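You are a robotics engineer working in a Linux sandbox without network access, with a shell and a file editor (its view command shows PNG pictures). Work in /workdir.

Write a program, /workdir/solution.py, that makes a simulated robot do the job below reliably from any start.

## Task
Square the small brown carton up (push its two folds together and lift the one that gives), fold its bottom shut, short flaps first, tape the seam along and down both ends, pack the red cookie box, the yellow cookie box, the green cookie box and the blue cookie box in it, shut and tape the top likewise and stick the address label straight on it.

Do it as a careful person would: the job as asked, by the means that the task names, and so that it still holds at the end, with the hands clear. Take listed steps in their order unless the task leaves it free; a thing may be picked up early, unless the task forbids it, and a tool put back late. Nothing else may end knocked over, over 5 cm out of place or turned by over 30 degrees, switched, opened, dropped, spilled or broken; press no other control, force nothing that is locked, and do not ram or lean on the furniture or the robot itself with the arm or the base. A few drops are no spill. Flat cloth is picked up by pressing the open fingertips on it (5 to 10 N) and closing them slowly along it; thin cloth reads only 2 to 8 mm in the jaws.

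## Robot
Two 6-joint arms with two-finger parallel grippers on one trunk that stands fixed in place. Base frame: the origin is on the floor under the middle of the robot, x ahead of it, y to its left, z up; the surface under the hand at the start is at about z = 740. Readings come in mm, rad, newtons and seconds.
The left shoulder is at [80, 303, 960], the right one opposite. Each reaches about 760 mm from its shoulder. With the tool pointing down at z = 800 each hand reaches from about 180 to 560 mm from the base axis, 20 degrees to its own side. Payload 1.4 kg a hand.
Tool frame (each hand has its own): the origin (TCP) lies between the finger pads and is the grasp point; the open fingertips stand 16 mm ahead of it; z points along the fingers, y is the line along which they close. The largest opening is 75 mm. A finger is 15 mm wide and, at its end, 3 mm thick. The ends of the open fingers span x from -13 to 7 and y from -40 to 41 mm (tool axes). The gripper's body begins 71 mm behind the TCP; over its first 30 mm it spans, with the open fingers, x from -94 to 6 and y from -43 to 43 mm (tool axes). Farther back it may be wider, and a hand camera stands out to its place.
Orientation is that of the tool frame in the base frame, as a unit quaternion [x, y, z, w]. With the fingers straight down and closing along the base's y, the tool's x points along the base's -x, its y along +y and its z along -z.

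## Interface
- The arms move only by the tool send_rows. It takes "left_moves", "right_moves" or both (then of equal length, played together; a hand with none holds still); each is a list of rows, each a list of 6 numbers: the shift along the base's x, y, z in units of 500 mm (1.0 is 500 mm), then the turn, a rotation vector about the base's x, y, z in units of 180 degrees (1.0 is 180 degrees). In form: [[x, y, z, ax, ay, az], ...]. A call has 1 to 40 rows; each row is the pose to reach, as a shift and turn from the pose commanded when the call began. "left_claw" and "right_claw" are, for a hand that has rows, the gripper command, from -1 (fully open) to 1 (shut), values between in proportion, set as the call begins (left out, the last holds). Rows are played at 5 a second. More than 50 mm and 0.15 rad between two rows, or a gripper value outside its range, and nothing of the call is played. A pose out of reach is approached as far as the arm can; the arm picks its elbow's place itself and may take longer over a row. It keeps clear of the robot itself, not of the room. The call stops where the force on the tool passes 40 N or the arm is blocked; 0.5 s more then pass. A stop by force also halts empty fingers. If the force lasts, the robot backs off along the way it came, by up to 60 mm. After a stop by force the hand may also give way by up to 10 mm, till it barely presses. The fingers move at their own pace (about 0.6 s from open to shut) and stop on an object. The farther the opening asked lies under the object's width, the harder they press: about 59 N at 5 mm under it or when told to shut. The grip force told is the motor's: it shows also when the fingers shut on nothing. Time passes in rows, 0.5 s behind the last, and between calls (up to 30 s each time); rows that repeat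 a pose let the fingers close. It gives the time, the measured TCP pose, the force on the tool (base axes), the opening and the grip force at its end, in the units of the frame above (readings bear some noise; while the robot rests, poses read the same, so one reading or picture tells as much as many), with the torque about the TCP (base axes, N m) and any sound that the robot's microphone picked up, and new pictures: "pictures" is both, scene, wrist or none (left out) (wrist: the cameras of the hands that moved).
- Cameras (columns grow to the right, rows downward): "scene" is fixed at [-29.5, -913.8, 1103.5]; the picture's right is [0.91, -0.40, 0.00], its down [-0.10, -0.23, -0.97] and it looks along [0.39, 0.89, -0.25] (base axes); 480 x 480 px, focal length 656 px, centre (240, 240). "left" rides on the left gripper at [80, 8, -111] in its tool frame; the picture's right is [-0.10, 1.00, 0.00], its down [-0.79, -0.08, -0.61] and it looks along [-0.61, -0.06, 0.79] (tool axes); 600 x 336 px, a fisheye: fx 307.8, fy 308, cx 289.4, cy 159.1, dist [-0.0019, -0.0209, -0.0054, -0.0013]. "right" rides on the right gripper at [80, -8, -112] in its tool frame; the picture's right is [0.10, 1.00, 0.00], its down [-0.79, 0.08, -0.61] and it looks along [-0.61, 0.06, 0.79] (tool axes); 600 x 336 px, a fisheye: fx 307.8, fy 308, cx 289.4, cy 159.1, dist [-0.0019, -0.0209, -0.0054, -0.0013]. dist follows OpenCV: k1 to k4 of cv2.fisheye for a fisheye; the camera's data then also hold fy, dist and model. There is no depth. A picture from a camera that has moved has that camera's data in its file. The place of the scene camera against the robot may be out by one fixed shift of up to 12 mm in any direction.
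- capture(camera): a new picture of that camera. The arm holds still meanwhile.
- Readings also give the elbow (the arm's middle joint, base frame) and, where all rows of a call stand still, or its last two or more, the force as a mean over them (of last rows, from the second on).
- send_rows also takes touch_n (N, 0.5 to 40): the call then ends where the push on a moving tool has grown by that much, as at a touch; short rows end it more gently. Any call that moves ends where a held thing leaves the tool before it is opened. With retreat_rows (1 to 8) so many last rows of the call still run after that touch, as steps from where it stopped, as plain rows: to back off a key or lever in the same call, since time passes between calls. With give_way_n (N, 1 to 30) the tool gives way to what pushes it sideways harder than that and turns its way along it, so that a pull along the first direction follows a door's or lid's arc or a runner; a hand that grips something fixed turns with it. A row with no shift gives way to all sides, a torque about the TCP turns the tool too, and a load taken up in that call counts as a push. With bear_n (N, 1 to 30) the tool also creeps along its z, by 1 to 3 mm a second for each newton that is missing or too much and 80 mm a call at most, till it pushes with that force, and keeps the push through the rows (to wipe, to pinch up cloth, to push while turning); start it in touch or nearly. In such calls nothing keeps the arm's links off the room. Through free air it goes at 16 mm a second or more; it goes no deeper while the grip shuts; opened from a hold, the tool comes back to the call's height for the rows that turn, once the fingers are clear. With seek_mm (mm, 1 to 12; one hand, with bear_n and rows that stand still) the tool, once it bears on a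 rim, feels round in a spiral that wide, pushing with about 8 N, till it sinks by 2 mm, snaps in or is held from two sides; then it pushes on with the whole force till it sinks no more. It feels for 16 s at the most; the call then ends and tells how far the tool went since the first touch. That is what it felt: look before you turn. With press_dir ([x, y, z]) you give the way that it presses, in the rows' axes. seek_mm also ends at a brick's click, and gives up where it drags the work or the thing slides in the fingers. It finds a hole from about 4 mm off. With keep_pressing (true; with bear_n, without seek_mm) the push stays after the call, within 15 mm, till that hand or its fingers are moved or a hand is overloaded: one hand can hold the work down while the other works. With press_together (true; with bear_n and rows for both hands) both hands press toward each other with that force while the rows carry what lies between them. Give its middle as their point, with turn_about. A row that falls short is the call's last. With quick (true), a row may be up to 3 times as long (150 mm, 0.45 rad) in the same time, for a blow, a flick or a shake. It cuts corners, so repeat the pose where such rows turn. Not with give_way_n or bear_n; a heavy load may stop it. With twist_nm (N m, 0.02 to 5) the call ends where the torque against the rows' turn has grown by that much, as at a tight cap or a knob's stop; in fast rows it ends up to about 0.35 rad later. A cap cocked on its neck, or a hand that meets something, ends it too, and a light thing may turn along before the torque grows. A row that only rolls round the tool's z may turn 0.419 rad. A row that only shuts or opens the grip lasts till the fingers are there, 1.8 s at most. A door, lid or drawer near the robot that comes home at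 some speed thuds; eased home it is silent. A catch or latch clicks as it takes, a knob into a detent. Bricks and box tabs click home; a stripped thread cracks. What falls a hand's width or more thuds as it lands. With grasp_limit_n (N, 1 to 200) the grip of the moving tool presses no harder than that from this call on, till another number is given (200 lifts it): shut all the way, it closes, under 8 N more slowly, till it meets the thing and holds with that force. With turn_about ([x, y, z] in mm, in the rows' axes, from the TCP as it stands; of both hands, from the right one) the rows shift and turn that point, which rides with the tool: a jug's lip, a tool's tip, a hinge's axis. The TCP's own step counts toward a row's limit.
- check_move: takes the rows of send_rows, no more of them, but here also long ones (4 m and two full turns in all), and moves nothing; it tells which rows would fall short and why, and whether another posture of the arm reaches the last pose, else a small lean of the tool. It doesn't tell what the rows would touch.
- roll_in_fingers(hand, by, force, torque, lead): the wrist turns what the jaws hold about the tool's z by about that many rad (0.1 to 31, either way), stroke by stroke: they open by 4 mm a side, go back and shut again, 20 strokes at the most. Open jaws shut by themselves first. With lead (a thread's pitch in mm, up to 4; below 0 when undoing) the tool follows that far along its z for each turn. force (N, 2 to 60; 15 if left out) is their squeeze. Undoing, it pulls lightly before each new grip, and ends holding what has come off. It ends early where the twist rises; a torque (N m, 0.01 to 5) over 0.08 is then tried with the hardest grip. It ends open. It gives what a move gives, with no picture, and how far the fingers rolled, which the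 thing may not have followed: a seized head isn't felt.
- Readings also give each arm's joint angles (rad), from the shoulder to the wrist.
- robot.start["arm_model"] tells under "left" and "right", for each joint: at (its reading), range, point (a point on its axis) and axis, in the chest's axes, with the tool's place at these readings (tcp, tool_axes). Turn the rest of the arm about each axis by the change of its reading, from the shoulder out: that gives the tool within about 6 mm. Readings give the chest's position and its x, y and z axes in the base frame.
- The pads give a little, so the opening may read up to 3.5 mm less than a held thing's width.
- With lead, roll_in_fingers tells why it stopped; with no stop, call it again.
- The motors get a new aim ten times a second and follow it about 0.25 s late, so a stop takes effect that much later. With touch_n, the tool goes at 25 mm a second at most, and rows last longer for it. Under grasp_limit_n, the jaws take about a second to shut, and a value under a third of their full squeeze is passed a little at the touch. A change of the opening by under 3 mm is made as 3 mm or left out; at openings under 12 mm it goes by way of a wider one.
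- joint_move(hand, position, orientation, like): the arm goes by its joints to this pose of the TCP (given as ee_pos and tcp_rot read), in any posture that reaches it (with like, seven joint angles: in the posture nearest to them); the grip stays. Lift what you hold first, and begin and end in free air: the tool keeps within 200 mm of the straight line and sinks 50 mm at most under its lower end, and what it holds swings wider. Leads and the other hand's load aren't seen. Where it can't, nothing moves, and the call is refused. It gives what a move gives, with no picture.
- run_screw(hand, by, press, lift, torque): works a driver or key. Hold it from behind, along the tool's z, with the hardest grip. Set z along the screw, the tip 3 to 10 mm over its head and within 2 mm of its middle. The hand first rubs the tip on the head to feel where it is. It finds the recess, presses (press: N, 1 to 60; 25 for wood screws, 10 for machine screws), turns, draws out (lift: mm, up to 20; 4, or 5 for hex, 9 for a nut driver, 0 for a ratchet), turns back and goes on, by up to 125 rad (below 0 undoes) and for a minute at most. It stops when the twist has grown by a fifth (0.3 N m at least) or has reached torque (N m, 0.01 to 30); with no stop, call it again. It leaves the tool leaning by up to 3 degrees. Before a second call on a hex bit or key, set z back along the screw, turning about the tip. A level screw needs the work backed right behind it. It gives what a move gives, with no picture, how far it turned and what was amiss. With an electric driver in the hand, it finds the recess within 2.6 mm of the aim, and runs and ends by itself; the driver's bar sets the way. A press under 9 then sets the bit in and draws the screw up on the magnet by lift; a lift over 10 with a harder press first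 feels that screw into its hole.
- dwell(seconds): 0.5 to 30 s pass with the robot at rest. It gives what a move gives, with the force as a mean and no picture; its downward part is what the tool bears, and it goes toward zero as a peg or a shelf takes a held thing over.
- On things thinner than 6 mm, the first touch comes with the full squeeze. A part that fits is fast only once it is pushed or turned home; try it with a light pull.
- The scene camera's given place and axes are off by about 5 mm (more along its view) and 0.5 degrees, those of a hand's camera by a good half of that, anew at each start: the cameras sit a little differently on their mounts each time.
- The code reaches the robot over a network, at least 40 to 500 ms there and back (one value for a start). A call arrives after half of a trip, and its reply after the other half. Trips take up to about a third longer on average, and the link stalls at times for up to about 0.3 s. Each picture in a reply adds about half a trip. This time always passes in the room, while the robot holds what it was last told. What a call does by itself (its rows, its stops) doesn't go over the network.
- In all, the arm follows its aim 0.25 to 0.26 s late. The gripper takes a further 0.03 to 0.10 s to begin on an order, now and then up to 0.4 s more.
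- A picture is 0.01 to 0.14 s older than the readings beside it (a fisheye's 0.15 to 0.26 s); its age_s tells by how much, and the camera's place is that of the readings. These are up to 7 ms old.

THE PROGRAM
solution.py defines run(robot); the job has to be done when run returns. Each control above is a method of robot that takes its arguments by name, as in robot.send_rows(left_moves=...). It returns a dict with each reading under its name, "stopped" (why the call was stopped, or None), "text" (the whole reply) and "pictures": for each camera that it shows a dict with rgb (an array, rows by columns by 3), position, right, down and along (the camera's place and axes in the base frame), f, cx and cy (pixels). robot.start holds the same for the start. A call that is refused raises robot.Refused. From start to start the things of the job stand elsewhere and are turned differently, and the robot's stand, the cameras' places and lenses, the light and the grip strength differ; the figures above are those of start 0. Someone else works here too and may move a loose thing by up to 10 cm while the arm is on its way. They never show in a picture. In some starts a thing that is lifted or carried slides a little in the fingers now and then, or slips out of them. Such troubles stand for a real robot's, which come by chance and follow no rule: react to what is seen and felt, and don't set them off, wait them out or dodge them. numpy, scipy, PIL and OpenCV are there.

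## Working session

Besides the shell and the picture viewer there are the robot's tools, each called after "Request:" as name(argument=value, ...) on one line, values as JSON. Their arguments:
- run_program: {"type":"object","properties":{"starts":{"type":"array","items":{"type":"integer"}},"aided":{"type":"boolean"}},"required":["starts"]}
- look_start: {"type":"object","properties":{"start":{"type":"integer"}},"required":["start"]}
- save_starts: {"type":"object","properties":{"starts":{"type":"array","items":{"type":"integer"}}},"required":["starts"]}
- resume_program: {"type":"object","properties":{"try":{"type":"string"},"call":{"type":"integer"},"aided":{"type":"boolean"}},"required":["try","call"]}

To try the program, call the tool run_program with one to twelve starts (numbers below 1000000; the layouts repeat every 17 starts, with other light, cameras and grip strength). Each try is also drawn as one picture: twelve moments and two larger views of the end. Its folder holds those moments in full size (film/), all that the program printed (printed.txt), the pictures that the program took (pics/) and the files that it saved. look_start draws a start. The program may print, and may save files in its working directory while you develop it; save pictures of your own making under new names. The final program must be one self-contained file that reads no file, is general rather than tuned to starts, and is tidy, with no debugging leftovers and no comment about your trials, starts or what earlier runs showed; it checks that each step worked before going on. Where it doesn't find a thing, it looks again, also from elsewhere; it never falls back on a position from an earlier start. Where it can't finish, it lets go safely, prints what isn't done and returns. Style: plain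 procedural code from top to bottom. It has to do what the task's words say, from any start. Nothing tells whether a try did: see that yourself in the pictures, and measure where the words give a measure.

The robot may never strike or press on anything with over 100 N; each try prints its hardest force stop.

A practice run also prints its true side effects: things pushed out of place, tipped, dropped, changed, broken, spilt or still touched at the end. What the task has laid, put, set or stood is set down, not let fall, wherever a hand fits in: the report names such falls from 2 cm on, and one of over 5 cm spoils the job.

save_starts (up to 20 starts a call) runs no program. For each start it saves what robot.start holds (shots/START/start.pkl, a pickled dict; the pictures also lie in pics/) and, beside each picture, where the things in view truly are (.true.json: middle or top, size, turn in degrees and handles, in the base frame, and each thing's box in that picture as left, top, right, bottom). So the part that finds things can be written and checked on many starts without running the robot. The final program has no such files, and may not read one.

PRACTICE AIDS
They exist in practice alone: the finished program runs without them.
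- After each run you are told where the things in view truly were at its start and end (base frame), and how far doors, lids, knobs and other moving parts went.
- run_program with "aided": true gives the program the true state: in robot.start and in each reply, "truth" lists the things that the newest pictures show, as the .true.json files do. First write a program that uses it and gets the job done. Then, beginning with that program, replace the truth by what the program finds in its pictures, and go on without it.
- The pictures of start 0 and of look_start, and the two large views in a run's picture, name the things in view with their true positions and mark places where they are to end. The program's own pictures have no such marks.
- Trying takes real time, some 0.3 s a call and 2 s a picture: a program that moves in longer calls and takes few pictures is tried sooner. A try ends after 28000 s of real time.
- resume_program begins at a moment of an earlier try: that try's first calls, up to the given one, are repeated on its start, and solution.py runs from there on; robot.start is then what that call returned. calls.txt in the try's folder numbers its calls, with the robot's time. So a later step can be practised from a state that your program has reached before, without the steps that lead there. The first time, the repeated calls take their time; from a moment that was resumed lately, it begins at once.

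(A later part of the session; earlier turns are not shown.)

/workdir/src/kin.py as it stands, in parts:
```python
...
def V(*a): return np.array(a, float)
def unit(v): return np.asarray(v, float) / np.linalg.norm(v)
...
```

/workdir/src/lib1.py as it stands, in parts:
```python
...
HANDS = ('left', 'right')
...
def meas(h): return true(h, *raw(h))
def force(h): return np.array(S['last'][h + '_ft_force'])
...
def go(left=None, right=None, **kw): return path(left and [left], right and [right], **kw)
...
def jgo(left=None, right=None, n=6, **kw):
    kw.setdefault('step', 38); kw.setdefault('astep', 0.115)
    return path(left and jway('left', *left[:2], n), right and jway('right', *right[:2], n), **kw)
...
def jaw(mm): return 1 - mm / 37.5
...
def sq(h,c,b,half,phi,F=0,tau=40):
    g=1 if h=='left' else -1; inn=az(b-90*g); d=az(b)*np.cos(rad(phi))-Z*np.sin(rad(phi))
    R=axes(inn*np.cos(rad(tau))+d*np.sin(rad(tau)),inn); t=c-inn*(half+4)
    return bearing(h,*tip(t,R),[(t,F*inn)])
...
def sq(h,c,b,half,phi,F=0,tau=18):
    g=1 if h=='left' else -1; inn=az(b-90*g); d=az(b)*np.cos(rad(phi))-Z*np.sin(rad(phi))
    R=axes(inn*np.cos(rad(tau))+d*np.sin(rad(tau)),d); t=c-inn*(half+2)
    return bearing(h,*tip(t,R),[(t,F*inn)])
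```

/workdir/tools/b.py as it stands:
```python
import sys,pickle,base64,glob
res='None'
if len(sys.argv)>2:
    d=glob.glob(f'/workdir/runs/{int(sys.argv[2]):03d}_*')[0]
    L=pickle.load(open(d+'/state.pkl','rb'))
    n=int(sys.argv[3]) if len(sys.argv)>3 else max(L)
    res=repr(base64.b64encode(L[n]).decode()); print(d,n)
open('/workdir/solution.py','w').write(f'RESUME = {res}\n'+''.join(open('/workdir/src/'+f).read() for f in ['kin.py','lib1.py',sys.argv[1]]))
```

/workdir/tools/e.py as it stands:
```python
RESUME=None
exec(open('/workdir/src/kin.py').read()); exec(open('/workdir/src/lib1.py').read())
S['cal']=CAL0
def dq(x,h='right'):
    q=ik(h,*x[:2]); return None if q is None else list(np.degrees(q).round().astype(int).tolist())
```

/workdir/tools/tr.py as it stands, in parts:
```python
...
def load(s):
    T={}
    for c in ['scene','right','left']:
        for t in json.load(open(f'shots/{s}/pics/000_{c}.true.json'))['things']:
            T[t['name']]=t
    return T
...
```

Request:
resume_program(try="076_start0", call=170, aided=true)

```text
start 0: the program ran to its end; ended at 440 s after 55 calls; force stops 0; side effects: post carton right top is still touched; post carton front top is still touched; picture: runs/081_start0/film.png
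truly, at the start (base frame, mm): small brown carton middle [350.0, 84.0, 741.0], turned -99.0 degrees; red cookie box middle [305.0, 311.0, 759.0], turned -77.0 degrees; small brown carton inside top [306.0, 91.0, 818.0], turned -99.0 degrees; yellow cookie box middle [413.0, 425.0, 759.0], turned -144.0 degrees; green cookie box middle [437.0, 292.0, 759.0], turned -54.0 degrees; blue cookie box middle [534.0, 454.0, 759.0], turned 179.0 degrees; address label middle [371.0, -434.0, 815.0], turned -90.0 degrees; small brown carton back bottom flap middle [239.0, -50.0, 750.0], turned to 0.0 degrees (shut 90.0, open 0.0); small brown carton back wall middle [326.0, -64.0, 750.0], turned to 178.0 degrees (shut 90.0, open 0.0); small brown carton right wall middle [322.0, -89.0, 744.0], turned to 2.0 degrees (shut 90.0, open 0.0); small brown carton front bottom flap middle [263.0, 98.0, 741.0], turned to 0.0 degrees (shut 90.0, open 0.0); small brown carton left bottom flap middle [271.0, 122.0, 748.0], turned to 0.0 degrees (shut 90.0, open 0.0); small brown carton left wall middle [354.0, 108.0, 748.0], turned to 2.0 degrees (shut 90.0, open 0.0); small brown carton back top flap middle [413.0, -78.0, 750.0], turned to 0.0 degrees (shut 90.0, open 0.0); small brown carton right top flap middle [405.0, -103.0, 744.0], turned to -0.0 degrees (shut 90.0, open 0.0); small brown carton front top flap middle [437.0, 70.0, 741.0], turned to 0.0 degrees (shut 90.0, open 0.0)
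truly, at the end (base frame, mm): small brown carton middle [398.0, 177.0, 791.0], turned -7.0 degrees; red cookie box middle [302.0, 310.0, 759.0], turned -80.0 degrees; small brown carton inside top [388.0, 101.0, 747.0], turned -7.0 degrees; yellow cookie box middle [413.0, 425.0, 759.0], turned -144.0 degrees; green cookie box middle [421.0, 266.0, 759.0], turned -54.0 degrees; blue cookie box middle [534.0, 454.0, 759.0], turned 179.0 degrees; address label middle [371.0, -434.0, 815.0], turned -90.0 degrees; small brown carton front top flap middle [393.0, 140.0, 842.0], turned to 88.6 degrees (shut 90.0, open 0.0); small brown carton right top flap middle [495.0, 88.0, 876.0], turned to -8.9 degrees (shut 90.0, open 0.0); small brown carton back top flap middle [379.0, 26.0, 880.0], turned to 1.4 degrees (shut 90.0, open 0.0); small brown carton right wall middle [489.0, 88.0, 792.0], turned to 89.9 degrees (shut 90.0, open 0.0); small brown carton back wall middle [379.0, 25.0, 792.0], turned to 90.1 degrees (shut 90.0, open 0.0); small brown carton left top flap middle [288.0, 114.0, 876.0], turned to 0.9 degrees (shut 90.0, open 0.0); small brown carton right bottom flap middle [452.0, 93.0, 745.0], turned to 89.8 degrees (shut 90.0, open 0.0); small brown carton front bottom flap middle [393.0, 139.0, 742.0], turned to 90.1 degrees (shut 90.0, open 0.0); small brown carton back bottom flap middle [383.0, 63.0, 742.0], turned to 90.1 degrees (shut 90.0, open 0.0)
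truly, parts that move: small brown carton back bottom flap turns from 90 (shut) to 0 (open) degrees: 0 at the start, 0 to 90.3 on the way, 90.1 at the end; small brown carton back wall turns from 90 (shut) to 0 (open) degrees: 178 at the start, 90.1 to 178 on the way, 90.1 at the end; small brown carton right wall turns from 90 (shut) to 0 (open) degrees: 2 at the start, 2 to 89.9 on the way, 89.9 at the end; small brown carton front bottom flap turns from 90 (shut) to 0 (open) degrees: 0 at the start, 0 to 90.3 on the way, 90.1 at the end; small brown carton left bottom flap turns from 90 (shut) to 0 (open) degrees: 0 at the start, 0 to 90 on the way, 89.8 at the end; small brown carton left wall turns from 90 (shut) to 0 (open) degrees: 2 at the start, 2 to 89.9 on the way, 89.9 at the end; small brown carton back top flap turns from 90 (shut) to 0 (open) degrees: 0 at the start, -0.9 to 10.8 on the way, 1.4 at the end; small brown carton right top flap turns from 90 (shut) to 0 (open) degrees: -0 at the start, -10.9 to 0.5 on the way, -8.9 at the end
170 0 [386. -82. 865.] 0 | 175 128.0 [395. -75. 925.] 0 | 176 98.0 [386. -75. 922.] -32 | 177 68.0 [376. -75. 914.] -60 | 178 38.0 [373. -76. 901.] -89 | 180 0 [371. -77. 843.] -90 | 
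184 128.0 [380. -76. 905.] -89 | 185 98.0 [380. -77. 897.] -119 | 186 68.0 [404. -77. 854.] -149 | 187 38.0 [424. -78. 862.] -177 | 189 0 [426. -77. 791.] 180 | 
193 128.0 [403. -79. 883.] 178 | 194 98.0 [401. -82. 829.] 168 | 195 68.0 [410. -82. 843.] 156 | 196 38.0 [433. -79. 855.] 132 | 198 0 [461. -81. 843.] 90 | 
!! margin right -2 [  4.  67.  56.  90.  15. -79.] row 13 of 14
!! margin right 0 [  4.  66.  57.  88.  15. -77.] row 0 of 6
202 128.0 [418. -79. 903.] 91 | 203 98.0 [441. -76. 843.] 90 | 204 68.0 [439. -76. 848.] 87 | 205 38.0 [436. -76. 861.] 79 | 207 0 [446. -76. 843.] 90 | 
211 38.0 [410. -77. 899.] 91 | 212 68.0 [407. -77. 891.] 120 | 213 98.0 [389. -77. 842.] 166 | 214 128.0 [380. -76. 829.] 173 | 216 0 [378. -69. 791.] 180 | 
220 38.0 [393. -76. 883.] -179 | 221 68.0 [382. -76. 886.] -149 | 222 98.0 [386. -60. 791.] 180 | 223 128.0 [386. -60. 791.] 179 | 225 0 [379.  25. 792.] 180 | 
calls 225
```

```bash
cd /workdir
sed -i 's/R=axes(inn\*np.cos(rad(tau))+d\*np.sin(rad(tau)),d); t=c-inn\*(half+2)/R=axes(inn*np.cos(rad(tau))+d*np.sin(rad(tau)),-d); t=c-inn*(half+2)/' src/lib1.py
cat > src/p1.py <<'E'
def main():
    def Q(c,a,half,phi,F=0): return {h:sq(h,c,a,half,phi,F) for h in HANDS}
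    def st(phi=0,k=0):
        T=S['T']; w=V(*T['c back wall']['centre']); d=w-V(*T['c back top flap']['centre']); o=''
        print(S['n'],phi,w,round(np.degrees(np.arctan2(d[0],d[2]))),end=' | '); return w-k*unit(d)+V(0,76.5,0)
    c=st(0,20)
    jgo(**Q(c+70*Z,0,120,40),left_claw=jaw(45),right_claw=jaw(45))
    for (p0,p1),z,k in zip([(35,125)]*6,(843,841,843,845,843,841),(50,50,20,20,50,50)):
        go(**Q(c,0,105,p0)); go(**Q(c,0,78,p0),step=6,hold=1); go(**Q(c,0,76,p0,10),step=3,hold=3)
        c2=V(385,0,903)
        for phi in np.linspace(p0,p1,4): go(**Q(c2,0,76,phi,10),step=12,astep=.06,hold=1,pictures='scene'); st(phi)
        c2[2]=z; go(**Q(c2,0,76,p1,10),step=8,hold=1); go(**Q(c2,0,105,p1),step=8,pictures='scene'); c=st(0,k); print()
E
python3 tools/b.py p1.py 76 170
```

```text
/workdir/runs/076_start0 170
```

Request:
resume_program(try="076_start0", call=170, aided=true)

```text
start 0: the program ran to its end; ended at 441 s after 55 calls; force stops 0; side effects: tape gun is still touched; picture: runs/082_start0/film.png
truly, at the start (base frame, mm): small brown carton middle [350.0, 84.0, 741.0], turned -99.0 degrees; red cookie box middle [305.0, 311.0, 759.0], turned -77.0 degrees; small brown carton inside top [306.0, 91.0, 818.0], turned -99.0 degrees; yellow cookie box middle [413.0, 425.0, 759.0], turned -144.0 degrees; green cookie box middle [437.0, 292.0, 759.0], turned -54.0 degrees; blue cookie box middle [534.0, 454.0, 759.0], turned 179.0 degrees; address label middle [371.0, -434.0, 815.0], turned -90.0 degrees; small brown carton back bottom flap middle [239.0, -50.0, 750.0], turned to 0.0 degrees (shut 90.0, open 0.0); small brown carton back wall middle [326.0, -64.0, 750.0], turned to 178.0 degrees (shut 90.0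, open 0.0); small brown carton right wall middle [322.0, -89.0, 744.0], turned to 2.0 degrees (shut 90.0, open 0.0); small brown carton front bottom flap middle [263.0, 98.0, 741.0], turned to 0.0 degrees (shut 90.0, open 0.0); small brown carton left bottom flap middle [271.0, 122.0, 748.0], turned to 0.0 degrees (shut 90.0, open 0.0); small brown carton left wall middle [354.0, 108.0, 748.0], turned to 2.0 degrees (shut 90.0, open 0.0); small brown carton back top flap middle [413.0, -78.0, 750.0], turned to 0.0 degrees (shut 90.0, open 0.0); small brown carton right top flap middle [405.0, -103.0, 744.0], turned to -0.0 degrees (shut 90.0, open 0.0); small brown carton front top flap middle [437.0, 70.0, 741.0], turned to 0.0 degrees (shut 90.0, open 0.0)
truly, at the end (base frame, mm): small brown carton middle [450.0, 76.0, 791.0], turned -1.0 degrees; red cookie box middle [305.0, 311.0, 759.0], turned -77.0 degrees; yellow cookie box middle [413.0, 425.0, 759.0], turned -144.0 degrees; green cookie box middle [437.0, 292.0, 759.0], turned -54.0 degrees; blue cookie box middle [534.0, 454.0, 759.0], turned 179.0 degrees; address label middle [371.0, -434.0, 815.0], turned -90.0 degrees; small brown carton back top flap middle [447.0, -76.0, 879.0], turned to 1.2 degrees (shut 90.0, open 0.0); small brown carton front top flap middle [450.0, 76.0, 879.0], turned to 1.2 degrees (shut 90.0, open 0.0); small brown carton back wall middle [447.0, -77.0, 791.0], turned to 90.2 degrees (shut 90.0, open 0.0); small brown carton left top flap middle [347.0, 2.0, 876.0], turned to 0.7 degrees (shut 90.0, open 0.0); small brown carton left wall middle [347.0, 2.0, 791.0], turned to 89.8 degrees (shut 90.0, open 0.0); small brown carton front bottom flap middle [449.0, 38.0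, 742.0], turned to 90.1 degrees (shut 90.0, open 0.0); small brown carton back bottom flap middle [448.0, -39.0, 742.0], turned to 90.1 degrees (shut 90.0, open 0.0); small brown carton right top flap middle [549.0, -2.0, 876.0], turned to 1.0 degrees (shut 90.0, open 0.0); small brown carton right bottom flap middle [512.0, -2.0, 745.0], turned to 89.8 degrees (shut 90.0, open 0.0); small brown carton right wall middle [550.0, -3.0, 791.0], turned to 89.8 degrees (shut 90.0, open 0.0)
truly, parts that move: small brown carton back bottom flap turns from 90 (shut) to 0 (open) degrees: 0 at the start, 0 to 90.3 on the way, 90.1 at the end; small brown carton back wall turns from 90 (shut) to 0 (open) degrees: 178 at the start, 90.2 to 178 on the way, 90.2 at the end; small brown carton right wall turns from 90 (shut) to 0 (open) degrees: 2 at the start, 2 to 89.8 on the way, 89.8 at the end; small brown carton front bottom flap turns from 90 (shut) to 0 (open) degrees: 0 at the start, 0 to 90.3 on the way, 90.1 at the end; small brown carton left bottom flap turns from 90 (shut) to 0 (open) degrees: 0 at the start, 0 to 90 on the way, 89.8 at the end; small brown carton left wall turns from 90 (shut) to 0 (open) degrees: 2 at the start, 2 to 89.8 on the way, 89.8 at the end; small brown carton back top flap turns from 90 (shut) to 0 (open) degrees: 0 at the start, -0.9 to 2.9 on the way, 1.2 at the end; small brown carton right top flap turns from 90 (shut) to 0 (open) degrees: -0 at the start, -0 to 1.3 on the way, 1 at the end
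7.5  857.2] err [ 8.6  4.8 12.1] [ 0.2 -4.5  0.7] F [-0.3  1.6  1.3] op 44.8
     the right forearm leant on something, up to 11 N: 
189 0 [440. -77. 791.] 180 | 
#190 l at [435.2 122.6 843.1] err [-0.7  0.3 -0.7] [0.1 0.5 0.3] F [0.3 0.9 0.7] op 45.4
#190 r at [ 435.1 -122.8  844.1] err [-0.9 -0.7  0.3] [0.  0.4 0.1] F [1.1 0.  0.7] op 44.8
     the right forearm leant on something, up to 7 N: 
193 35.0 [388. -77. 851.] 180 | 194 65.0 [363. -76. 855.] -149 | 195 95.0 [343. -71. 860.] -120 | 196 125.0 [330. -73. 888.] -91 | #198 l at [388.4 121.1 847.8] err [ 0.6 -1.1  0.8] [-0.3 -0.1 -0.2] F [-0.2  0.3  0. ] op 45.4
#198 r at [ 392.6 -118.2  855.6] err [4.8 4.  8.6] [ 0.3 -3.   0.6] F [-1.5  1.1  1.2] op 44.8
     the right forearm leant on something, up to 5 N: 
198 0 [332. -76. 843.] -90 | 
#199 l at [347.  123.1 844.3] err [-1.   0.1 -1.6] [0.1 0.5 0.3] F [0.4 0.7 1. ] op 45.4
#199 r at [ 346.2 -122.2  845.4] err [-1.7 -0.7 -0.4] [ 0.   0.  -0.1] F [-1.2  1.  -0.2] op 44.8
     the right forearm leant on something, up to 6 N: 
202 35.0 [368. -76. 902.] -91 | 203 65.0 [371. -77. 910.] -60 | 204 95.0 [443. -77. 865.] 0 | 205 125.0 [445. -76. 865.] 0 | #207 l at [388.3 121.6 849.8] err [ 0.5 -0.6  0.7] [-0.2 -0.4  0. ] F [-1.2 -1.6  1.6] op 45.4
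#207 r at [ 391.1 -118.5  855.6] err [3.3 3.7 6.5] [ 0.1 -2.2  0.5] F [-1.2  2.4  1.6] op 44.8
     the right forearm leant on something, up to 7 N: 
207 0 [448. -77. 865.] 0 | 
211 35.0 [387. -76. 922.] 0 | 212 65.0 [397. -76. 918.] 30 | 213 95.0 [436. -76. 889.] 58 | 214 125.0 [425. -76. 866.] 82 | #216 l at [389.2 121.6 848.6] err [ 1.4 -0.6  1.5] [-0.3 -0.2  0.1] F [-0.6 -0.4  0.7] op 45.4
#216 r at [ 392.7 -117.5  855.9] err [4.9 4.7 8.9] [ 0.2 -2.9  0.8] F [-1.2  2.4  1.4] op 44.8
     the right forearm leant on something, up to 11 N: 
216 0 [430. -76. 843.] 90 | 
#217 l at [374.7 123.1 844.4] err [-1.3 -0.2 -1.5] [0.1 0.1 0.2] F [1.2 0.7 0.7] op 45.4
#217 r at [ 374.2 -121.7  846.2] err [-1.8 -0.6  0.4] [-0.1  0.7  0. ] F [0.4 0.  1.4] op 44.8
     the right forearm leant on something, up to 6 N: 
220 35.0 [437. -75. 903.] 90 | 221 65.0 [432. -77. 876.] 120 | 222 95.0 [429. -76. 849.] 129 | 223 125.0 [429. -76. 847.] 134 | #225 l at [388.9 121.5 846.7] err [ 1.1 -0.7  1.6] [ 0.  -0.3  0. ] F [-0.7 -1.4  0.6] op 45.4
#225 r at [ 394.2 -117.6  855.3] err [ 6.4  4.6 10.2] [ 0.3 -3.5  0.7] F [-1.3  1.8  1.3] op 44.8
     the right forearm leant on something, up to 12 N: 
225 0 [447. -77. 791.] 180 | 
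calls 225
```

```bash
cd /workdir && grep -v '^#\|leant' runs/082_start0/printed.txt | cut -c1-150 | head -8
```

```text
170 0 [386. -82. 865.] 0 | 175 35.0 [383. -77. 920.] 1 | 176 65.0 [391. -75. 920.] 30 | 177 95.0 [431. -75. 878.] 67 | 178 125.0 [415. -75. 856.] 92 |
180 0 [426. -76. 843.] 90 | 
184 35.0 [436. -76. 902.] 91 | 185 65.0 [432. -76. 874.] 120 | 186 95.0 [428. -76. 849.] 129 | 187 125.0 [428. -77. 846.] 135 | #189 l at [387.8 122.2
189 0 [440. -77. 791.] 180 | 
193 35.0 [388. -77. 851.] 180 | 194 65.0 [363. -76. 855.] -149 | 195 95.0 [343. -71. 860.] -120 | 196 125.0 [330. -73. 888.] -91 | #198 l at [388.4 12
198 0 [332. -76. 843.] -90 | 
202 35.0 [368. -76. 902.] -91 | 203 65.0 [371. -77. 910.] -60 | 204 95.0 [443. -77. 865.] 0 | 205 125.0 [445. -76. 865.] 0 | #207 l at [388.3 121.6 84
207 0 [448. -77. 865.] 0 | 
```

```bash
cd /workdir
sed -i 's/c2=V(385,0,903)/c2=V(385,0,945)/; s/go(\*\*Q(c2,0,105,p1)/go(**Q(c2,0,88,p1)/; s/go(\*\*Q(c,0,105,p0))/go(**Q(c,0,90,p0))/; s/\]\*6,/]*4,/' src/p1.py
python3 tools/b.py p1.py 76 170
```

```text
/workdir/runs/076_start0 170
```

Request:
resume_program(try="076_start0", call=170, aided=true)

```text
start 0: the program ran to its end; ended at 404 s after 37 calls; force stops 0; side effects: none; picture: runs/083_start0/film.png
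truly, at the start (base frame, mm): small brown carton middle [350.0, 84.0, 741.0], turned -99.0 degrees; red cookie box middle [305.0, 311.0, 759.0], turned -77.0 degrees; small brown carton inside top [306.0, 91.0, 818.0], turned -99.0 degrees; yellow cookie box middle [413.0, 425.0, 759.0], turned -144.0 degrees; green cookie box middle [437.0, 292.0, 759.0], turned -54.0 degrees; blue cookie box middle [534.0, 454.0, 759.0], turned 179.0 degrees; address label middle [371.0, -434.0, 815.0], turned -90.0 degrees; small brown carton back bottom flap middle [239.0, -50.0, 750.0], turned to 0.0 degrees (shut 90.0, open 0.0); small brown carton back wall middle [326.0, -64.0, 750.0], turned to 178.0 degrees (shut 90.0, open 0.0); small brown carton right wall middle [322.0, -89.0, 744.0], turned to 2.0 degrees (shut 90.0, open 0.0); small brown carton front bottom flap middle [263.0, 98.0, 741.0], turned to 0.0 degrees (shut 90.0, open 0.0); small brown carton left bottom flap middle [271.0, 122.0, 748.0], turned to 0.0 degrees (shut 90.0, open 0.0); small brown carton left wall middle [354.0, 108.0, 748.0], turned to 2.0 degrees (shut 90.0, open 0.0); small brown carton back top flap middle [413.0, -78.0, 750.0], turned to 0.0 degrees (shut 90.0, open 0.0); small brown carton right top flap middle [405.0, -103.0, 744.0], turned to -0.0 degrees (shut 90.0, open 0.0); small brown carton front top flap middle [437.0, 70.0, 741.0], turned to 0.0 degrees (shut 90.0, open 0.0)
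truly, at the end (base frame, mm): small brown carton middle [331.0, 78.0, 843.0], turned -91.0 degrees; red cookie box middle [305.0, 311.0, 759.0], turned -77.0 degrees; small brown carton inside top [286.0, 2.0, 843.0], turned -91.0 degrees; yellow cookie box middle [413.0, 425.0, 759.0], turned -144.0 degrees; green cookie box middle [437.0, 292.0, 759.0], turned -54.0 degrees; blue cookie box middle [534.0, 454.0, 759.0], turned 179.0 degrees; address label middle [371.0, -434.0, 815.0], turned -90.0 degrees; small brown carton back top flap middle [418.0, -75.0, 843.0], turned to 1.3 degrees (shut 90.0, open 0.0); small brown carton front top flap middle [419.0, 76.0, 843.0], turned to 1.3 degrees (shut 90.0, open 0.0); small brown carton back wall middle [330.0, -75.0, 843.0], turned to 90.1 degrees (shut 90.0, open 0.0); small brown carton front bottom flap middle [281.0, 40.0, 843.0], turned to 90.1 degrees (shut 90.0, open 0.0); small brown carton back bottom flap middle [280.0, -37.0, 843.0], turned to 90.1 degrees (shut 90.0, open 0.0); small brown carton left top flap middle [415.0, 1.0, 945.0], turned to 0.2 degrees (shut 90.0, open 0.0); small brown carton left wall middle [330.0, 1.0, 945.0], turned to 89.9 degrees (shut 90.0, open 0.0); small brown carton right top flap middle [415.0, 1.0, 742.0], turned to 1.2 degrees (shut 90.0, open 0.0); small brown carton left bottom flap middle [284.0, 2.0, 907.0], turned to 89.8 degrees (shut 90.0, open 0.0)
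truly, parts that move: small brown carton back bottom flap turns from 90 (shut) to 0 (open) degrees: 0 at the start, 0 to 90.3 on the way, 90.1 at the end; small brown carton back wall turns from 90 (shut) to 0 (open) degrees: 178 at the start, 90.1 to 178 on the way, 90.1 at the end; small brown carton right wall turns from 90 (shut) to 0 (open) degrees: 2 at the start, 2 to 89.8 on the way, 89.8 at the end; small brown carton front bottom flap turns from 90 (shut) to 0 (open) degrees: 0 at the start, 0 to 90.3 on the way, 90.1 at the end; small brown carton left bottom flap turns from 90 (shut) to 0 (open) degrees: 0 at the start, 0 to 90 on the way, 89.8 at the end; small brown carton left wall turns from 90 (shut) to 0 (open) degrees: 2 at the start, 2 to 89.9 on the way, 89.9 at the end; small brown carton back top flap turns from 90 (shut) to 0 (open) degrees: 0 at the start, -11.3 to 8.6 on the way, 1.3 at the end; small brown carton right top flap turns from 90 (shut) to 0 (open) degrees: -0 at the start, -0 to 2.2 on the way, 1.2 at the end
170 0 [386. -82. 865.] 0 | 175 35.0 [380. -77. 959.] 1 | 176 65.0 [391. -76. 959.] 30 | 177 95.0 [391. -75. 897.] 46 | 178 125.0 [365. -74. 895.] 74 | 180 0 [353. -75. 843.] 90 | 
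!! margin left 1 [  8.  50. 155. -87.  25.  99.] row 1 of 3
!! margin left 0 [  8.  50. 155. -88.  25. 100.] row 0 of 4
184 35.0 [438. -77. 949.] 88 | 185 65.0 [434. -76. 920.] 118 | 186 95.0 [368. -75. 847.] 134 | 187 125.0 [314. -73. 858.] 163 | 189 0 [289. -75. 791.] 180 | 
!! margin left 0 [  5.  50. 158. -88.  22.  96.] row 13 of 14
!! margin left -4 [  8.  52. 157. -92.  25.  99.] row 1 of 3
!! margin left -5 [  9.  52. 157. -93.  25. 100.] row 0 of 4
!! margin left 0 [  8.  48. 157. -88.  25. 100.] row 0 of 13
193 35.0 [394. -77. 908.] 173 | 194 65.0 [375. -76. 908.] -156 |    heard: thud 195 95.0 [338. -74. 791.] 180 | 196 125.0 [338. -74. 791.] 180 | 198 0 [354. -74. 813.] -166 | 
202 35.0 [369. -76. 902.] 180 | 203 65.0 [351. -76. 913.] -151 | 204 95.0 [376. -76. 853.] -111 | 205 125.0 [375. -76. 853.] -110 | 207 0 [330. -75. 843.] -90 | 
calls 207
```

```bash
cd /workdir && cat > src/p1.py <<'E'
def main():
    def Q(c,a,half,phi,F=0): return {h:sq(h,c,a,half,phi,F) for h in HANDS}
    def st(phi=0,k=0):
        T=S['T']; w=V(*T['c back wall']['centre']); d=w-V(*T['c back top flap']['centre']); o=''
        print(S['n'],phi,w,round(np.degrees(np.arctan2(d[0],d[2]))),*[V(*S['last'][h+'_torque'])*10 for h in HANDS]); return w-k*unit(d)+V(0,76.5,0)
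    c=st(0,10)
    jgo(**Q(c+70*Z,0,120,80),left_claw=jaw(55),right_claw=jaw(55)); p0=82
    go(**Q(c,0,90,p0)); go(**Q(c,0,78,p0),step=6,hold=1); go(**Q(c,0,76,p0,10),step=3,hold=3)
    c2=V(385,0,915)
    for phi in (82,100,115,130,110,90,70,50,35,50,60,70,80,90,110):
        go(**Q(c2,0,76,phi,10),step=12,astep=.06,hold=1,pictures='scene'); st(phi)
E
python3 tools/b.py p1.py 76 170
```

```text
/workdir/runs/076_start0 170
```

Request:
resume_program(try="076_start0", call=170, aided=true)

```text
start 0: the program ran to its end; ended at 353 s after 19 calls; force stops 1, the hardest at 40 N; side effects: post carton back is still touched; post carton front bottom is still touched; picture: runs/084_start0/film.png
truly, at the start (base frame, mm): small brown carton middle [350.0, 84.0, 741.0], turned -99.0 degrees; red cookie box middle [305.0, 311.0, 759.0], turned -77.0 degrees; small brown carton inside top [306.0, 91.0, 818.0], turned -99.0 degrees; yellow cookie box middle [413.0, 425.0, 759.0], turned -144.0 degrees; green cookie box middle [437.0, 292.0, 759.0], turned -54.0 degrees; blue cookie box middle [534.0, 454.0, 759.0], turned 179.0 degrees; address label middle [371.0, -434.0, 815.0], turned -90.0 degrees; small brown carton back bottom flap middle [239.0, -50.0, 750.0], turned to 0.0 degrees (shut 90.0, open 0.0); small brown carton back wall middle [326.0, -64.0, 750.0], turned to 178.0 degrees (shut 90.0, open 0.0); small brown carton right wall middle [322.0, -89.0, 744.0], turned to 2.0 degrees (shut 90.0, open 0.0); small brown carton front bottom flap middle [263.0, 98.0, 741.0], turned to 0.0 degrees (shut 90.0, open 0.0); small brown carton left bottom flap middle [271.0, 122.0, 748.0], turned to 0.0 degrees (shut 90.0, open 0.0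); small brown carton left wall middle [354.0, 108.0, 748.0], turned to 2.0 degrees (shut 90.0, open 0.0); small brown carton back top flap middle [413.0, -78.0, 750.0], turned to 0.0 degrees (shut 90.0, open 0.0); small brown carton right top flap middle [405.0, -103.0, 744.0], turned to -0.0 degrees (shut 90.0, open 0.0); small brown carton front top flap middle [437.0, 70.0, 741.0], turned to 0.0 degrees (shut 90.0, open 0.0)
truly, at the end (base frame, mm): small brown carton middle [372.0, 84.0, 865.0], turned -179.0 degrees; red cookie box middle [305.0, 311.0, 759.0], turned -77.0 degrees; small brown carton inside top [373.0, 7.0, 910.0], turned -179.0 degrees; yellow cookie box middle [413.0, 425.0, 759.0], turned -144.0 degrees; green cookie box middle [437.0, 292.0, 759.0], turned -54.0 degrees; blue cookie box middle [534.0, 454.0, 759.0], turned 179.0 degrees; address label middle [371.0, -434.0, 815.0], turned -90.0 degrees; small brown carton front bottom flap middle [373.0, 45.0, 915.0], turned to 90.2 degrees (shut 90.0, open 0.0); small brown carton back bottom flap middle [374.0, -32.0, 915.0], turned to 90.2 degrees (shut 90.0, open 0.0); small brown carton back wall middle [375.0, -70.0, 865.0], turned to 90.2 degrees (shut 90.0, open 0.0); small brown carton left bottom flap middle [437.0, 8.0, 912.0], turned to 89.9 degrees (shut 90.0, open 0.0); small brown carton right bottom flap middle [310.0, 6.0, 912.0], turned to 89.9 degrees (shut 90.0, open 0.0); small brown carton left wall middle [475.0, 9.0, 865.0], turned to 89.8 degrees (shut 90.0, open 0.0); small brown carton back top flap middle [375.0, -70.0, 778.0], turned to -0.3 degrees (shut 90.0, open 0.0); small brown carton right wall middle [272.0, 5.0, 865.0], turned to 89.8 degrees (shut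 90.0, open 0.0); small brown carton front top flap middle [372.0, 82.0, 778.0], turned to 1.6 degrees (shut 90.0, open 0.0)
truly, parts that move: small brown carton back bottom flap turns from 90 (shut) to 0 (open) degrees: 0 at the start, 0 to 90.3 on the way, 90.2 at the end; small brown carton back wall turns from 90 (shut) to 0 (open) degrees: 178 at the start, 90.1 to 178 on the way, 90.2 at the end; small brown carton right wall turns from 90 (shut) to 0 (open) degrees: 2 at the start, 2 to 89.9 on the way, 89.8 at the end; small brown carton front bottom flap turns from 90 (shut) to 0 (open) degrees: 0 at the start, 0 to 90.3 on the way, 90.2 at the end; small brown carton left bottom flap turns from 90 (shut) to 0 (open) degrees: 0 at the start, 0 to 90 on the way, 89.9 at the end; small brown carton left wall turns from 90 (shut) to 0 (open) degrees: 2 at the start, 2 to 89.8 on the way, 89.8 at the end; small brown carton back top flap turns from 90 (shut) to 0 (open) degrees: 0 at the start, -0.9 to 0 on the way, -0.3 at the end; small brown carton right top flap turns from 90 (shut) to 0 (open) degrees: -0 at the start, -0 to -0 on the way, 0 at the end
170 0 [386. -82. 865.] 0 [-0.1  0.   0. ] [-0.6  0.  -0.3]
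175 82 [375. -74. 865.] 0 [ 0.4  0.  -2.5] [-0.6  0.   2.5]
#176 l at [384.1  92.9 924. ] err [-1.8 -0.3  4.1] [ -0.7 -16.1  -0.5] F [ 0.  -0.3  0. ] op 55.4
#176 r at [381.6 -90.9 922.3] err [-4.2  2.4  2.5] [  0.5 -15.7   0.5] F [ 0.4 -1.   0.4] op 54.8
    stopped in row 3 (right hand): the force on the tool passed its limit at 40 N (the readings are from after the stop); the commanded pose is now the measured one
176 100 [374. -75. 865.] 0 [-0.1 -0.1  0. ] [ 0.1  0.1 -0.1]
177 115 [376. -73. 865.] 0 [ 1.3 -1.3  1.9] [-1.5 -0.8 -2. ]
178 130 [375. -72. 865.] 0 [ 1.1 -1.4  1.6] [-1.  -0.9 -1. ]
179 110 [375. -72. 865.] 0 [ 0.2 -0.8  1.2] [-1.2 -0.5 -1.5]
180 90 [375. -71. 866.] 0 [0.4 0.5 0.2] [ 0.   0.6 -0.5]
181 70 [375. -71. 865.] 0 [ 1.5  1.4 -1. ] [-0.9  1.3  1.1]
182 50 [375. -71. 865.] 0 [ 1.9  1.9 -0.5] [-1.2  1.7  1.3]
183 35 [375. -71. 865.] 0 [ 2.4  2.2 -0.6] [-1.5  2.3  1.1]
184 50 [375. -71. 865.] 0 [ 1.1  0.4 -1.3] [-1.   0.4  1.4]
185 60 [375. -71. 865.] 0 [ 0.8  0.7 -0.9] [-0.4  0.1  1. ]
186 70 [375. -71. 865.] 0 [ 1.   0.2 -1.4] [-0.7 -0.6  1.6]
187 80 [375. -70. 865.] 0 [ 0.1  0.  -0.7] [0.  0.  0.8]
188 90 [375. -70. 865.] 0 [ 0.1 -1.   0.3] [ 0.1 -0.3 -0.5]
189 110 [375. -70. 865.] 0 [ 1.5 -1.3  1.2] [-0.9 -0.8 -1.2]
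calls 189
```

```bash
cd /workdir && cat > /tmp/a.py <<'E'
exec(open('/workdir/tools/e.py').read())
for r,ns in ((76,range(174,177)),(78,range(176,180)),(79,range(181,187)),(80,range(174,186)),(81,list(range(174,179))+list(range(183,188))),(82,range(174,179)),(84,(174,175))):
    L=pickle.load(open('runs/%03d_start0/state.pkl'%r,'rb'))
    for n in ns:
        S.update(pickle.loads(L[n])); o=''
        for h in HANDS:
            p,R=meas(h); o+=' | T %s F %s yy %.1f tilt %.0f'%(R.T@V(*S['last'][h+'_torque'])*10,R.T@force(h),np.degrees(np.arcsin(R[1,1])),np.degrees(np.arcsin(R[1,0])))
        print(r,n,o,S['last']['left_opening'],S['last']['left_grasp_force'])
E
python3 /tmp/a.py
```

```text
76 174  | T [-0.7 -0.5  0.9] F [-5.  -0.4 -6. ] yy -1.5 tilt -42 | T [ 2.  -0.5 -0.7] F [-3.9  0.7 -6.1] yy 1.6 tilt 37 50.4 0.0
76 175  | T [-0.9 -0.9  1.2] F [-4.3  0.5 -3.3] yy 0.3 tilt -40 | T [ 1.8  0.1 -1.7] F [-5.1 -1.1 -5.4] yy 0.8 tilt 39 50.3 0.1
76 176  | T [-1.1 -0.8  1.7] F [-3.7  0.3 -5.9] yy 0.3 tilt -40 | T [ 2.2 -0.9 -2.2] F [-4.3 -1.6 -6. ] yy 1.3 tilt 40 50.3 0.0
78 176  | T [ 0.1 -0.1  0.3] F [  3.8  -1.2 -10.9] yy -0.0 tilt 18 | T [-0.8 -0.4 -0.9] F [  4.5   2.6 -10.1] yy -0.6 tilt -18 55.4 0.2
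78 177  | T [2.1 0.  0.8] F [ 4.3 -1.4 -9.8] yy -0.1 tilt 18 | T [-2.4  0.6 -1.5] F [  3.3   1.8 -10.7] yy -0.3 tilt -18 55.4 0.0
78 178  | T [3.4 0.5 1.3] F [  2.9   0.8 -10.6] yy -0.0 tilt 18 | T [-2.7  0.  -1. ] F [ 2.6  0.4 -9.9] yy -0.2 tilt -18 55.4 0.2
78 179  | T [3.  0.2 1.2] F [  4.4  -0.2 -10.2] yy -0.1 tilt 18 | T [-3.1  0.  -1. ] F [ 2.5  1.2 -9.8] yy -0.4 tilt -18 55.4 0.0
79 181  | T [2.1 0.5 1.2] F [  3.9  -1.4 -10.3] yy 0.1 tilt 18 | T [-2.2  0.3 -1.2] F [ 3.5  2.  -9.9] yy -0.6 tilt -18 55.4 0.1
79 182  | T [1.5 0.1 1.2] F [ 2.2 -2.6 -8.7] yy -0.2 tilt 18 | T [-2.3  0.1 -1. ] F [ 2.7  2.  -9.4] yy -0.5 tilt -18 55.4 0.1
79 183  | T [1.6 0.2 0.6] F [  4.   -1.3 -10.4] yy -0.1 tilt 18 | T [-2.1  0.1 -1.4] F [  2.6   2.4 -10.6] yy -0.6 tilt -18 55.4 0.0
79 184  | T [1.4 0.5 0.8] F [ 2.  -2.1 -9.1] yy -0.2 tilt 18 | T [-1.4  0.4 -1. ] F [ 3.8  1.7 -8.6] yy -0.4 tilt -18 55.4 0.2
79 185  | T [2.8 0.3 1.5] F [  2.6  -1.  -10.1] yy -0.2 tilt 18 | T [-2.9 -0.2 -1.4] F [ 2.7  1.2 -8.9] yy -0.2 tilt -18 55.4 0.1
79 186  | T [2.9 0.3 1.7] F [  3.1  -3.  -11.1] yy -0.4 tilt 18 | T [-2.8 -0.3 -1.5] F [ 3.1  2.9 -9.7] yy -0.2 tilt -18 55.4 0.5
80 174  | T [ 3.1 -0.5  0.9] F [  5.6   0.7 -13.4] yy 2.5 tilt 17 | T [-3.1 -1.6 -1.3] F [  4.6  -1.6 -13. ] yy -3.2 tilt -18 55.4 0.0
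80 175  | T [2.3 0.7 1.3] F [ 5.3 -1.7 -9.8] yy 0.1 tilt 19 | T [-3.4 -0.4 -0.8] F [  4.3  -0.9 -12.5] yy -0.4 tilt -17 55.4 0.1
80 176  | T [ 1.2 -0.2  0.5] F [  4.8   2.4 -10. ] yy -0.3 tilt 18 | T [-1.4 -0.3  0.1] F [  3.8  -1.7 -10.3] yy -0.6 tilt -17 55.4 0.1
80 177  | T [ 1.3 -0.2  0.4] F [  4.1   2.2 -10.8] yy -0.1 tilt 18 | T [-1.5 -0.9  0.2] F [  4.6  -1.2 -10.8] yy -0.8 tilt -17 55.4 0.0
80 178  | T [ 0.7 -0.3  0.1] F [  3.7   0.6 -10.2] yy -0.4 tilt 18 | T [-1.6 -0.5  0.3] F [  3.9  -1.3 -10.8] yy -0.5 tilt -17 55.4 0.1
80 179  | T [ 1.6 -0.2  0.1] F [  5.2   0.5 -10.5] yy -0.3 tilt 18 | T [-1.7 -0.5 -0.2] F [  4.3   0.5 -10.5] yy -0.5 tilt -17 55.4 0.1
80 180  | T [ 1.6 -0.8  0.1] F [  4.8   1.1 -10.7] yy -0.3 tilt 18 | T [-2.1 -0.3 -0.3] F [  3.9  -0.5 -10.1] yy -0.4 tilt -17 55.4 0.1
80 181  | T [ 1.5 -0.   0.3] F [ 4.9  2.  -9.4] yy -0.2 tilt 18 | T [-2.   0.2 -0.1] F [  3.8  -0.2 -10.4] yy -0.8 tilt -17 55.4 0.0
80 182  | T [ 1.5 -0.1  0.1] F [ 4.5  1.4 -9.3] yy -0.2 tilt 18 | T [-1.6 -0.8  0.3] F [  4.9  -0.3 -10.2] yy -0.5 tilt -18 55.4 0.1
80 183  | T [ 0.2 -0.6 -0.6] F [  3.6  -0.2 -11. ] yy -0.5 tilt 18 | T [-0.4 -0.2  0.2] F [  2.9  -0.2 -11.2] yy -0.7 tilt -17 55.4 0.1
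80 184  | T [ 1.1 -0.3 -0.5] F [  2.5   1.7 -12.1] yy -0.3 tilt 18 | T [-1.7 -0.8 -0.5] F [  3.8   0.5 -12.1] yy -0.5 tilt -17 55.4 0.0
80 185  | T [ 0.3 -0.5 -0.4] F [  3.6   1.2 -10.5] yy -0.4 tilt 18 | T [-1.3 -0.8 -0.5] F [  3.4   0.4 -11.1] yy -0.5 tilt -17 55.4 0.1
81 174  | T [-1.2 -0.3 -0.8] F [ 3.9  2.8 -7.2] yy 0.1 tilt 18 | T [-1.7 -0.2 -1.2] F [ 2.3  0.2 -7.3] yy -0.8 tilt -17 55.4 0.7
81 175  | T [-0.5 -0.3 -1. ] F [ 3.   3.2 -7.9] yy -0.1 tilt 18 | T [-1.3  0.3 -1.5] F [ 4.6  1.5 -8. ] yy -0.4 tilt -17 55.4 1.1
81 176  | T [ 1.7 -0.7  0.3] F [ 3.6  2.5 -8.9] yy -0.4 tilt 18 | T [-1.5 -0.5 -0.1] F [ 3.4 -2.3 -9.1] yy -0.3 tilt -17 55.4 0.1
81 177  | T [ 1.  -0.1 -0.1] F [ 3.3  2.2 -8.2] yy -0.4 tilt 18 | T [-1.1 -0.5  0.1] F [ 4.5 -0.7 -8. ] yy -0.4 tilt -18 55.4 0.0
81 178  | T [ 0.3 -0.  -0.4] F [ 1.9  1.4 -8.3] yy -0.4 tilt 17 | T [-0.9 -0.1  0.5] F [ 2.5 -0.7 -8.3] yy -0.4 tilt -18 55.4 0.1
81 183  | T [-0.7 -0.5 -0.7] F [ 4.7  0.8 -7.6] yy -0.3 tilt 18 | T [-1.2 -0.4 -1.1] F [ 3.5 -1.  -9.1] yy -0.4 tilt -18 55.4 0.1
81 184  | T [ 0.8 -0.4  1.9] F [ 4.2 -1.4 -8.6] yy -0.6 tilt 18 | T [ 1.1 -0.6  1.7] F [ 5.   0.7 -8.2] yy -0.2 tilt -17 55.4 0.0
81 185  | T [ 0.9 -0.4  0.3] F [ 3.8  2.2 -9.4] yy -0.3 tilt 18 | T [-1.  -0.9 -0.2] F [ 3.8 -1.3 -7.5] yy -0.4 tilt -17 55.4 0.1
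81 186  | T [ 1.7 -0.7  0.9] F [ 4.7  0.5 -7.9] yy -0.5 tilt 17 | T [-1.9  0.1 -0.3] F [ 3.2 -1.8 -8.8] yy -0.6 tilt -18 55.4 0.3
81 187  | T [ 0.9 -0.1 -1. ] F [ 1.2  0.9 -9.5] yy -0.5 tilt 18 | T [-1.6  0.3 -0.8] F [ 1.8  0.3 -8.2] yy -0.7 tilt -17 55.4 0.4
82 174  | T [-0.8  0.4  0.1] F [-3.8 -0.2 -9.4] yy -0.2 tilt -17 | T [ 1.7  0.5 -0.6] F [-1.8 -0.4 -8.8] yy 0.4 tilt 17 45.4 0.1
82 175  | T [0.1 0.  0.2] F [-4.9  0.3 -8.3] yy -0.2 tilt -18 | T [ 1.4  0.3 -1.2] F [-4.4 -2.6 -9.6] yy 0.5 tilt 17 45.4 0.4
82 176  | T [-0.6 -0.2  0.6] F [-4.5 -0.1 -8.1] yy -0.4 tilt -19 | T [ 1.6 -0.4 -0.8] F [-3.9 -1.9 -8.6] yy 0.5 tilt 17 45.4 0.4
82 177  | T [-1.3 -0.5  0.7] F [-1.3  0.9 -9. ] yy -0.2 tilt -18 | T [ 1.3 -0.  -0.5] F [-3.1 -0.8 -8.9] yy 0.1 tilt 18 45.4 0.0
82 178  | T [-0.6 -0.   0.1] F [-2.4  2.1 -8.3] yy 0.0 tilt -18 | T [ 0.8 -0.3 -0.1] F [-3.5 -1.7 -7.9] yy -0.0 tilt 18 45.4 0.1
84 174  | T [-1.7 -0.   0.5] F [-3.9 -0.7 -8.7] yy 0.0 tilt -18 | T [ 1.4  0.6 -0.3] F [-3.5  0.8 -7.5] yy 0.3 tilt 18 55.4 0.0
84 175  | T [-2.4 -0.   0.8] F [-3.2  0.3 -7.6] yy 0.5 tilt -17 | T [ 2.4 -0.3 -0.8] F [-2.9 -0.6 -8.3] yy 0.3 tilt 18 55.4 0.1
```

```bash
cd /workdir
sed -i 's/R=axes(inn\*np.cos(rad(tau))+d\*np.sin(rad(tau)),-d); t=c-inn\*(half+2)/R=axes(inn*np.cos(rad(tau))+d*np.sin(rad(tau)),d); t=c-inn*(half+2)/' src/lib1.py
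cat > src/p1.py <<'E'
def main():
    def Q(c,a,half,phi,F=0): return {h:sq(h,c,a,half,phi,F,22) for h in HANDS}
    def st(phi=0,k=0):
        T=S['T']; w=V(*T['c back wall']['centre']); d=w-V(*T['c back top flap']['centre']); o=''
        print(S['n'],phi,w,round(np.degrees(np.arctan2(d[0],d[2]))),end=' | '); return w-k*unit(d)+V(0,76.5,0)
    c=st(0,20)
    jgo(**Q(c+70*Z,0,120,40),left_claw=1,right_claw=1)
    for (p0,p1),z,k in zip([(37,127)]*4,(843,812,843,845),(20,20,20,20)):
        go(**Q(c,0,92,p0)); go(**Q(c,0,78,p0),step=6,hold=1); go(**Q(c,0,76,p0,9),step=3,hold=3)
        c2=V(385,0,903)
        for phi in np.linspace(p0,p1,4): go(**Q(c2,0,76,phi,9),step=12,astep=.06,hold=1,pictures='scene'); st(phi)
        c2[2]=z; go(**Q(c2,0,76,p1,9),step=8,hold=1); go(**Q(c2,0,92,p1),step=8,pictures='scene'); c=st(0,k); print()
E
python3 tools/b.py p1.py 76 170
```

```text
/workdir/runs/076_start0 170
```

Request:
resume_program(try="076_start0", call=170, aided=true)

```text
start 0: the program ran to its end; ended at 399 s after 37 calls; force stops 0; side effects: none; picture: runs/085_start0/film.png
truly, at the start (base frame, mm): small brown carton middle [350.0, 84.0, 741.0], turned -99.0 degrees; red cookie box middle [305.0, 311.0, 759.0], turned -77.0 degrees; small brown carton inside top [306.0, 91.0, 818.0], turned -99.0 degrees; yellow cookie box middle [413.0, 425.0, 759.0], turned -144.0 degrees; green cookie box middle [437.0, 292.0, 759.0], turned -54.0 degrees; blue cookie box middle [534.0, 454.0, 759.0], turned 179.0 degrees; address label middle [371.0, -434.0, 815.0], turned -90.0 degrees; small brown carton back bottom flap middle [239.0, -50.0, 750.0], turned to 0.0 degrees (shut 90.0, open 0.0); small brown carton back wall middle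 [326.0, -64.0, 750.0], turned to 178.0 degrees (shut 90.0, open 0.0); small brown carton right wall middle [322.0, -89.0, 744.0], turned to 2.0 degrees (shut 90.0, open 0.0); small brown carton front bottom flap middle [263.0, 98.0, 741.0], turned to 0.0 degrees (shut 90.0, open 0.0); small brown carton left bottom flap middle [271.0, 122.0, 748.0], turned to 0.0 degrees (shut 90.0, open 0.0); small brown carton left wall middle [354.0, 108.0, 748.0], turned to 2.0 degrees (shut 90.0, open 0.0); small brown carton back top flap middle [413.0, -78.0, 750.0], turned to 0.0 degrees (shut 90.0, open 0.0); small brown carton right top flap middle [405.0, -103.0, 744.0], turned to -0.0 degrees (shut 90.0, open 0.0); small brown carton front top flap middle [437.0, 70.0, 741.0], turned to 0.0 degrees (shut 90.0, open 0.0)
truly, at the end (base frame, mm): small brown carton middle [349.0, 74.0, 865.0], turned -177.0 degrees; red cookie box middle [305.0, 311.0, 759.0], turned -77.0 degrees; small brown carton inside top [352.0, -2.0, 910.0], turned -177.0 degrees; yellow cookie box middle [413.0, 425.0, 759.0], turned -144.0 degrees; green cookie box middle [437.0, 292.0, 759.0], turned -54.0 degrees; blue cookie box middle [534.0, 454.0, 759.0], turned 179.0 degrees; address label middle [371.0, -434.0, 815.0], turned -90.0 degrees; small brown carton back wall middle [356.0, -79.0, 865.0], turned to 90.1 degrees (shut 90.0, open 0.0); small brown carton back top flap middle [356.0, -79.0, 778.0], turned to -0.1 degrees (shut 90.0, open 0.0); small brown carton front top flap middle [349.0, 73.0, 778.0], turned to 1.3 degrees (shut 90.0, open 0.0); small brown carton back bottom flap middle [354.0, -41.0, 915.0], turned to 90.1 degrees (shut 90.0, open 0.0); small brown carton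 front bottom flap middle [350.0, 36.0, 915.0], turned to 90.1 degrees (shut 90.0, open 0.0); small brown carton left wall middle [454.0, 2.0, 865.0], turned to 89.9 degrees (shut 90.0, open 0.0); small brown carton left top flap middle [454.0, 2.0, 781.0], turned to -0.1 degrees (shut 90.0, open 0.0); small brown carton right bottom flap middle [289.0, -5.0, 912.0], turned to 89.8 degrees (shut 90.0, open 0.0); small brown carton right wall middle [251.0, -7.0, 865.0], turned to 89.9 degrees (shut 90.0, open 0.0)
truly, parts that move: small brown carton back bottom flap turns from 90 (shut) to 0 (open) degrees: 0 at the start, 0 to 90.3 on the way, 90.1 at the end; small brown carton back wall turns from 90 (shut) to 0 (open) degrees: 178 at the start, 90.1 to 178 on the way, 90.1 at the end; small brown carton right wall turns from 90 (shut) to 0 (open) degrees: 2 at the start, 2 to 89.9 on the way, 89.9 at the end; small brown carton front bottom flap turns from 90 (shut) to 0 (open) degrees: 0 at the start, 0 to 90.3 on the way, 90.1 at the end; small brown carton left bottom flap turns from 90 (shut) to 0 (open) degrees: 0 at the start, 0 to 90 on the way, 89.8 at the end; small brown carton left wall turns from 90 (shut) to 0 (open) degrees: 2 at the start, 2 to 89.9 on the way, 89.9 at the end; small brown carton back top flap turns from 90 (shut) to 0 (open) degrees: 0 at the start, -0.9 to 0 on the way, -0.1 at the end; small brown carton right top flap turns from 90 (shut) to 0 (open) degrees: -0 at the start, -0 to 0.1 on the way, 0.1 at the end
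170 0 [386. -82. 865.] 0 | 175 37.0 [389. -75. 926.] 0 | 176 67.0 [339. -80. 865.] 0 | 177 97.0 [339. -80. 865.] 0 | 178 127.0 [338. -78. 865.] 0 | 180 0 [338. -78. 865.] 0 | 
184 37.0 [386. -76. 925.] 1 | 185 67.0 [361. -79. 866.] 0 | 186 97.0 [361. -78. 865.] 0 | 187 127.0 [360. -78. 865.] 0 | 189 0 [359. -78. 865.] 0 | 
193 37.0 [388. -76. 924.] 1 | 194 67.0 [365. -78. 866.] 0 | 195 97.0 [365. -78. 865.] 0 | 196 127.0 [364. -78. 865.] 0 | 198 0 [364. -77. 865.] 0 | 
202 37.0 [386. -75. 925.] 1 | 203 67.0 [357. -79. 865.] 0 | 204 97.0 [357. -79. 865.] 0 | 205 127.0 [356. -79. 865.] 0 | 207 0 [356. -79. 865.] 0 | 
calls 207
```

```bash
cd /workdir && cat > src/p1.py <<'E'
def main():
    def Q(c,a,half,phi,F=0): return {h:sq(h,c,a,half,phi,F,22) for h in HANDS}
    def st(phi=0,k=0):
        T=S['T']; w=V(*T['c back wall']['centre']); d=w-V(*T['c back top flap']['centre']); o=''
        for h in HANDS: p,R=meas(h); o+=' %s %s'%(p+16*R[:,2],force(h).round())
        print(S['n'],phi,w,round(np.degrees(np.arctan2(d[0],d[2]))),o); return w
    for c2 in (V(420,0,903),V(385,20,930),V(385,0,903)):
        go(**Q(c2,0,76,37,9),step=12,astep=.06,hold=1,pictures='scene'); st(37)
    for phi in (33,29,33,37,40,43,46,49,52,55,58,61,64,67,70,75,80):
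        go(**Q(c2,0,76,phi,9),step=12,astep=.06,hold=1,pictures='both')
        if st(phi)[2]<880: break
E
python3 tools/b.py p1.py 85 175
```

```text
/workdir/runs/085_start0 175
```

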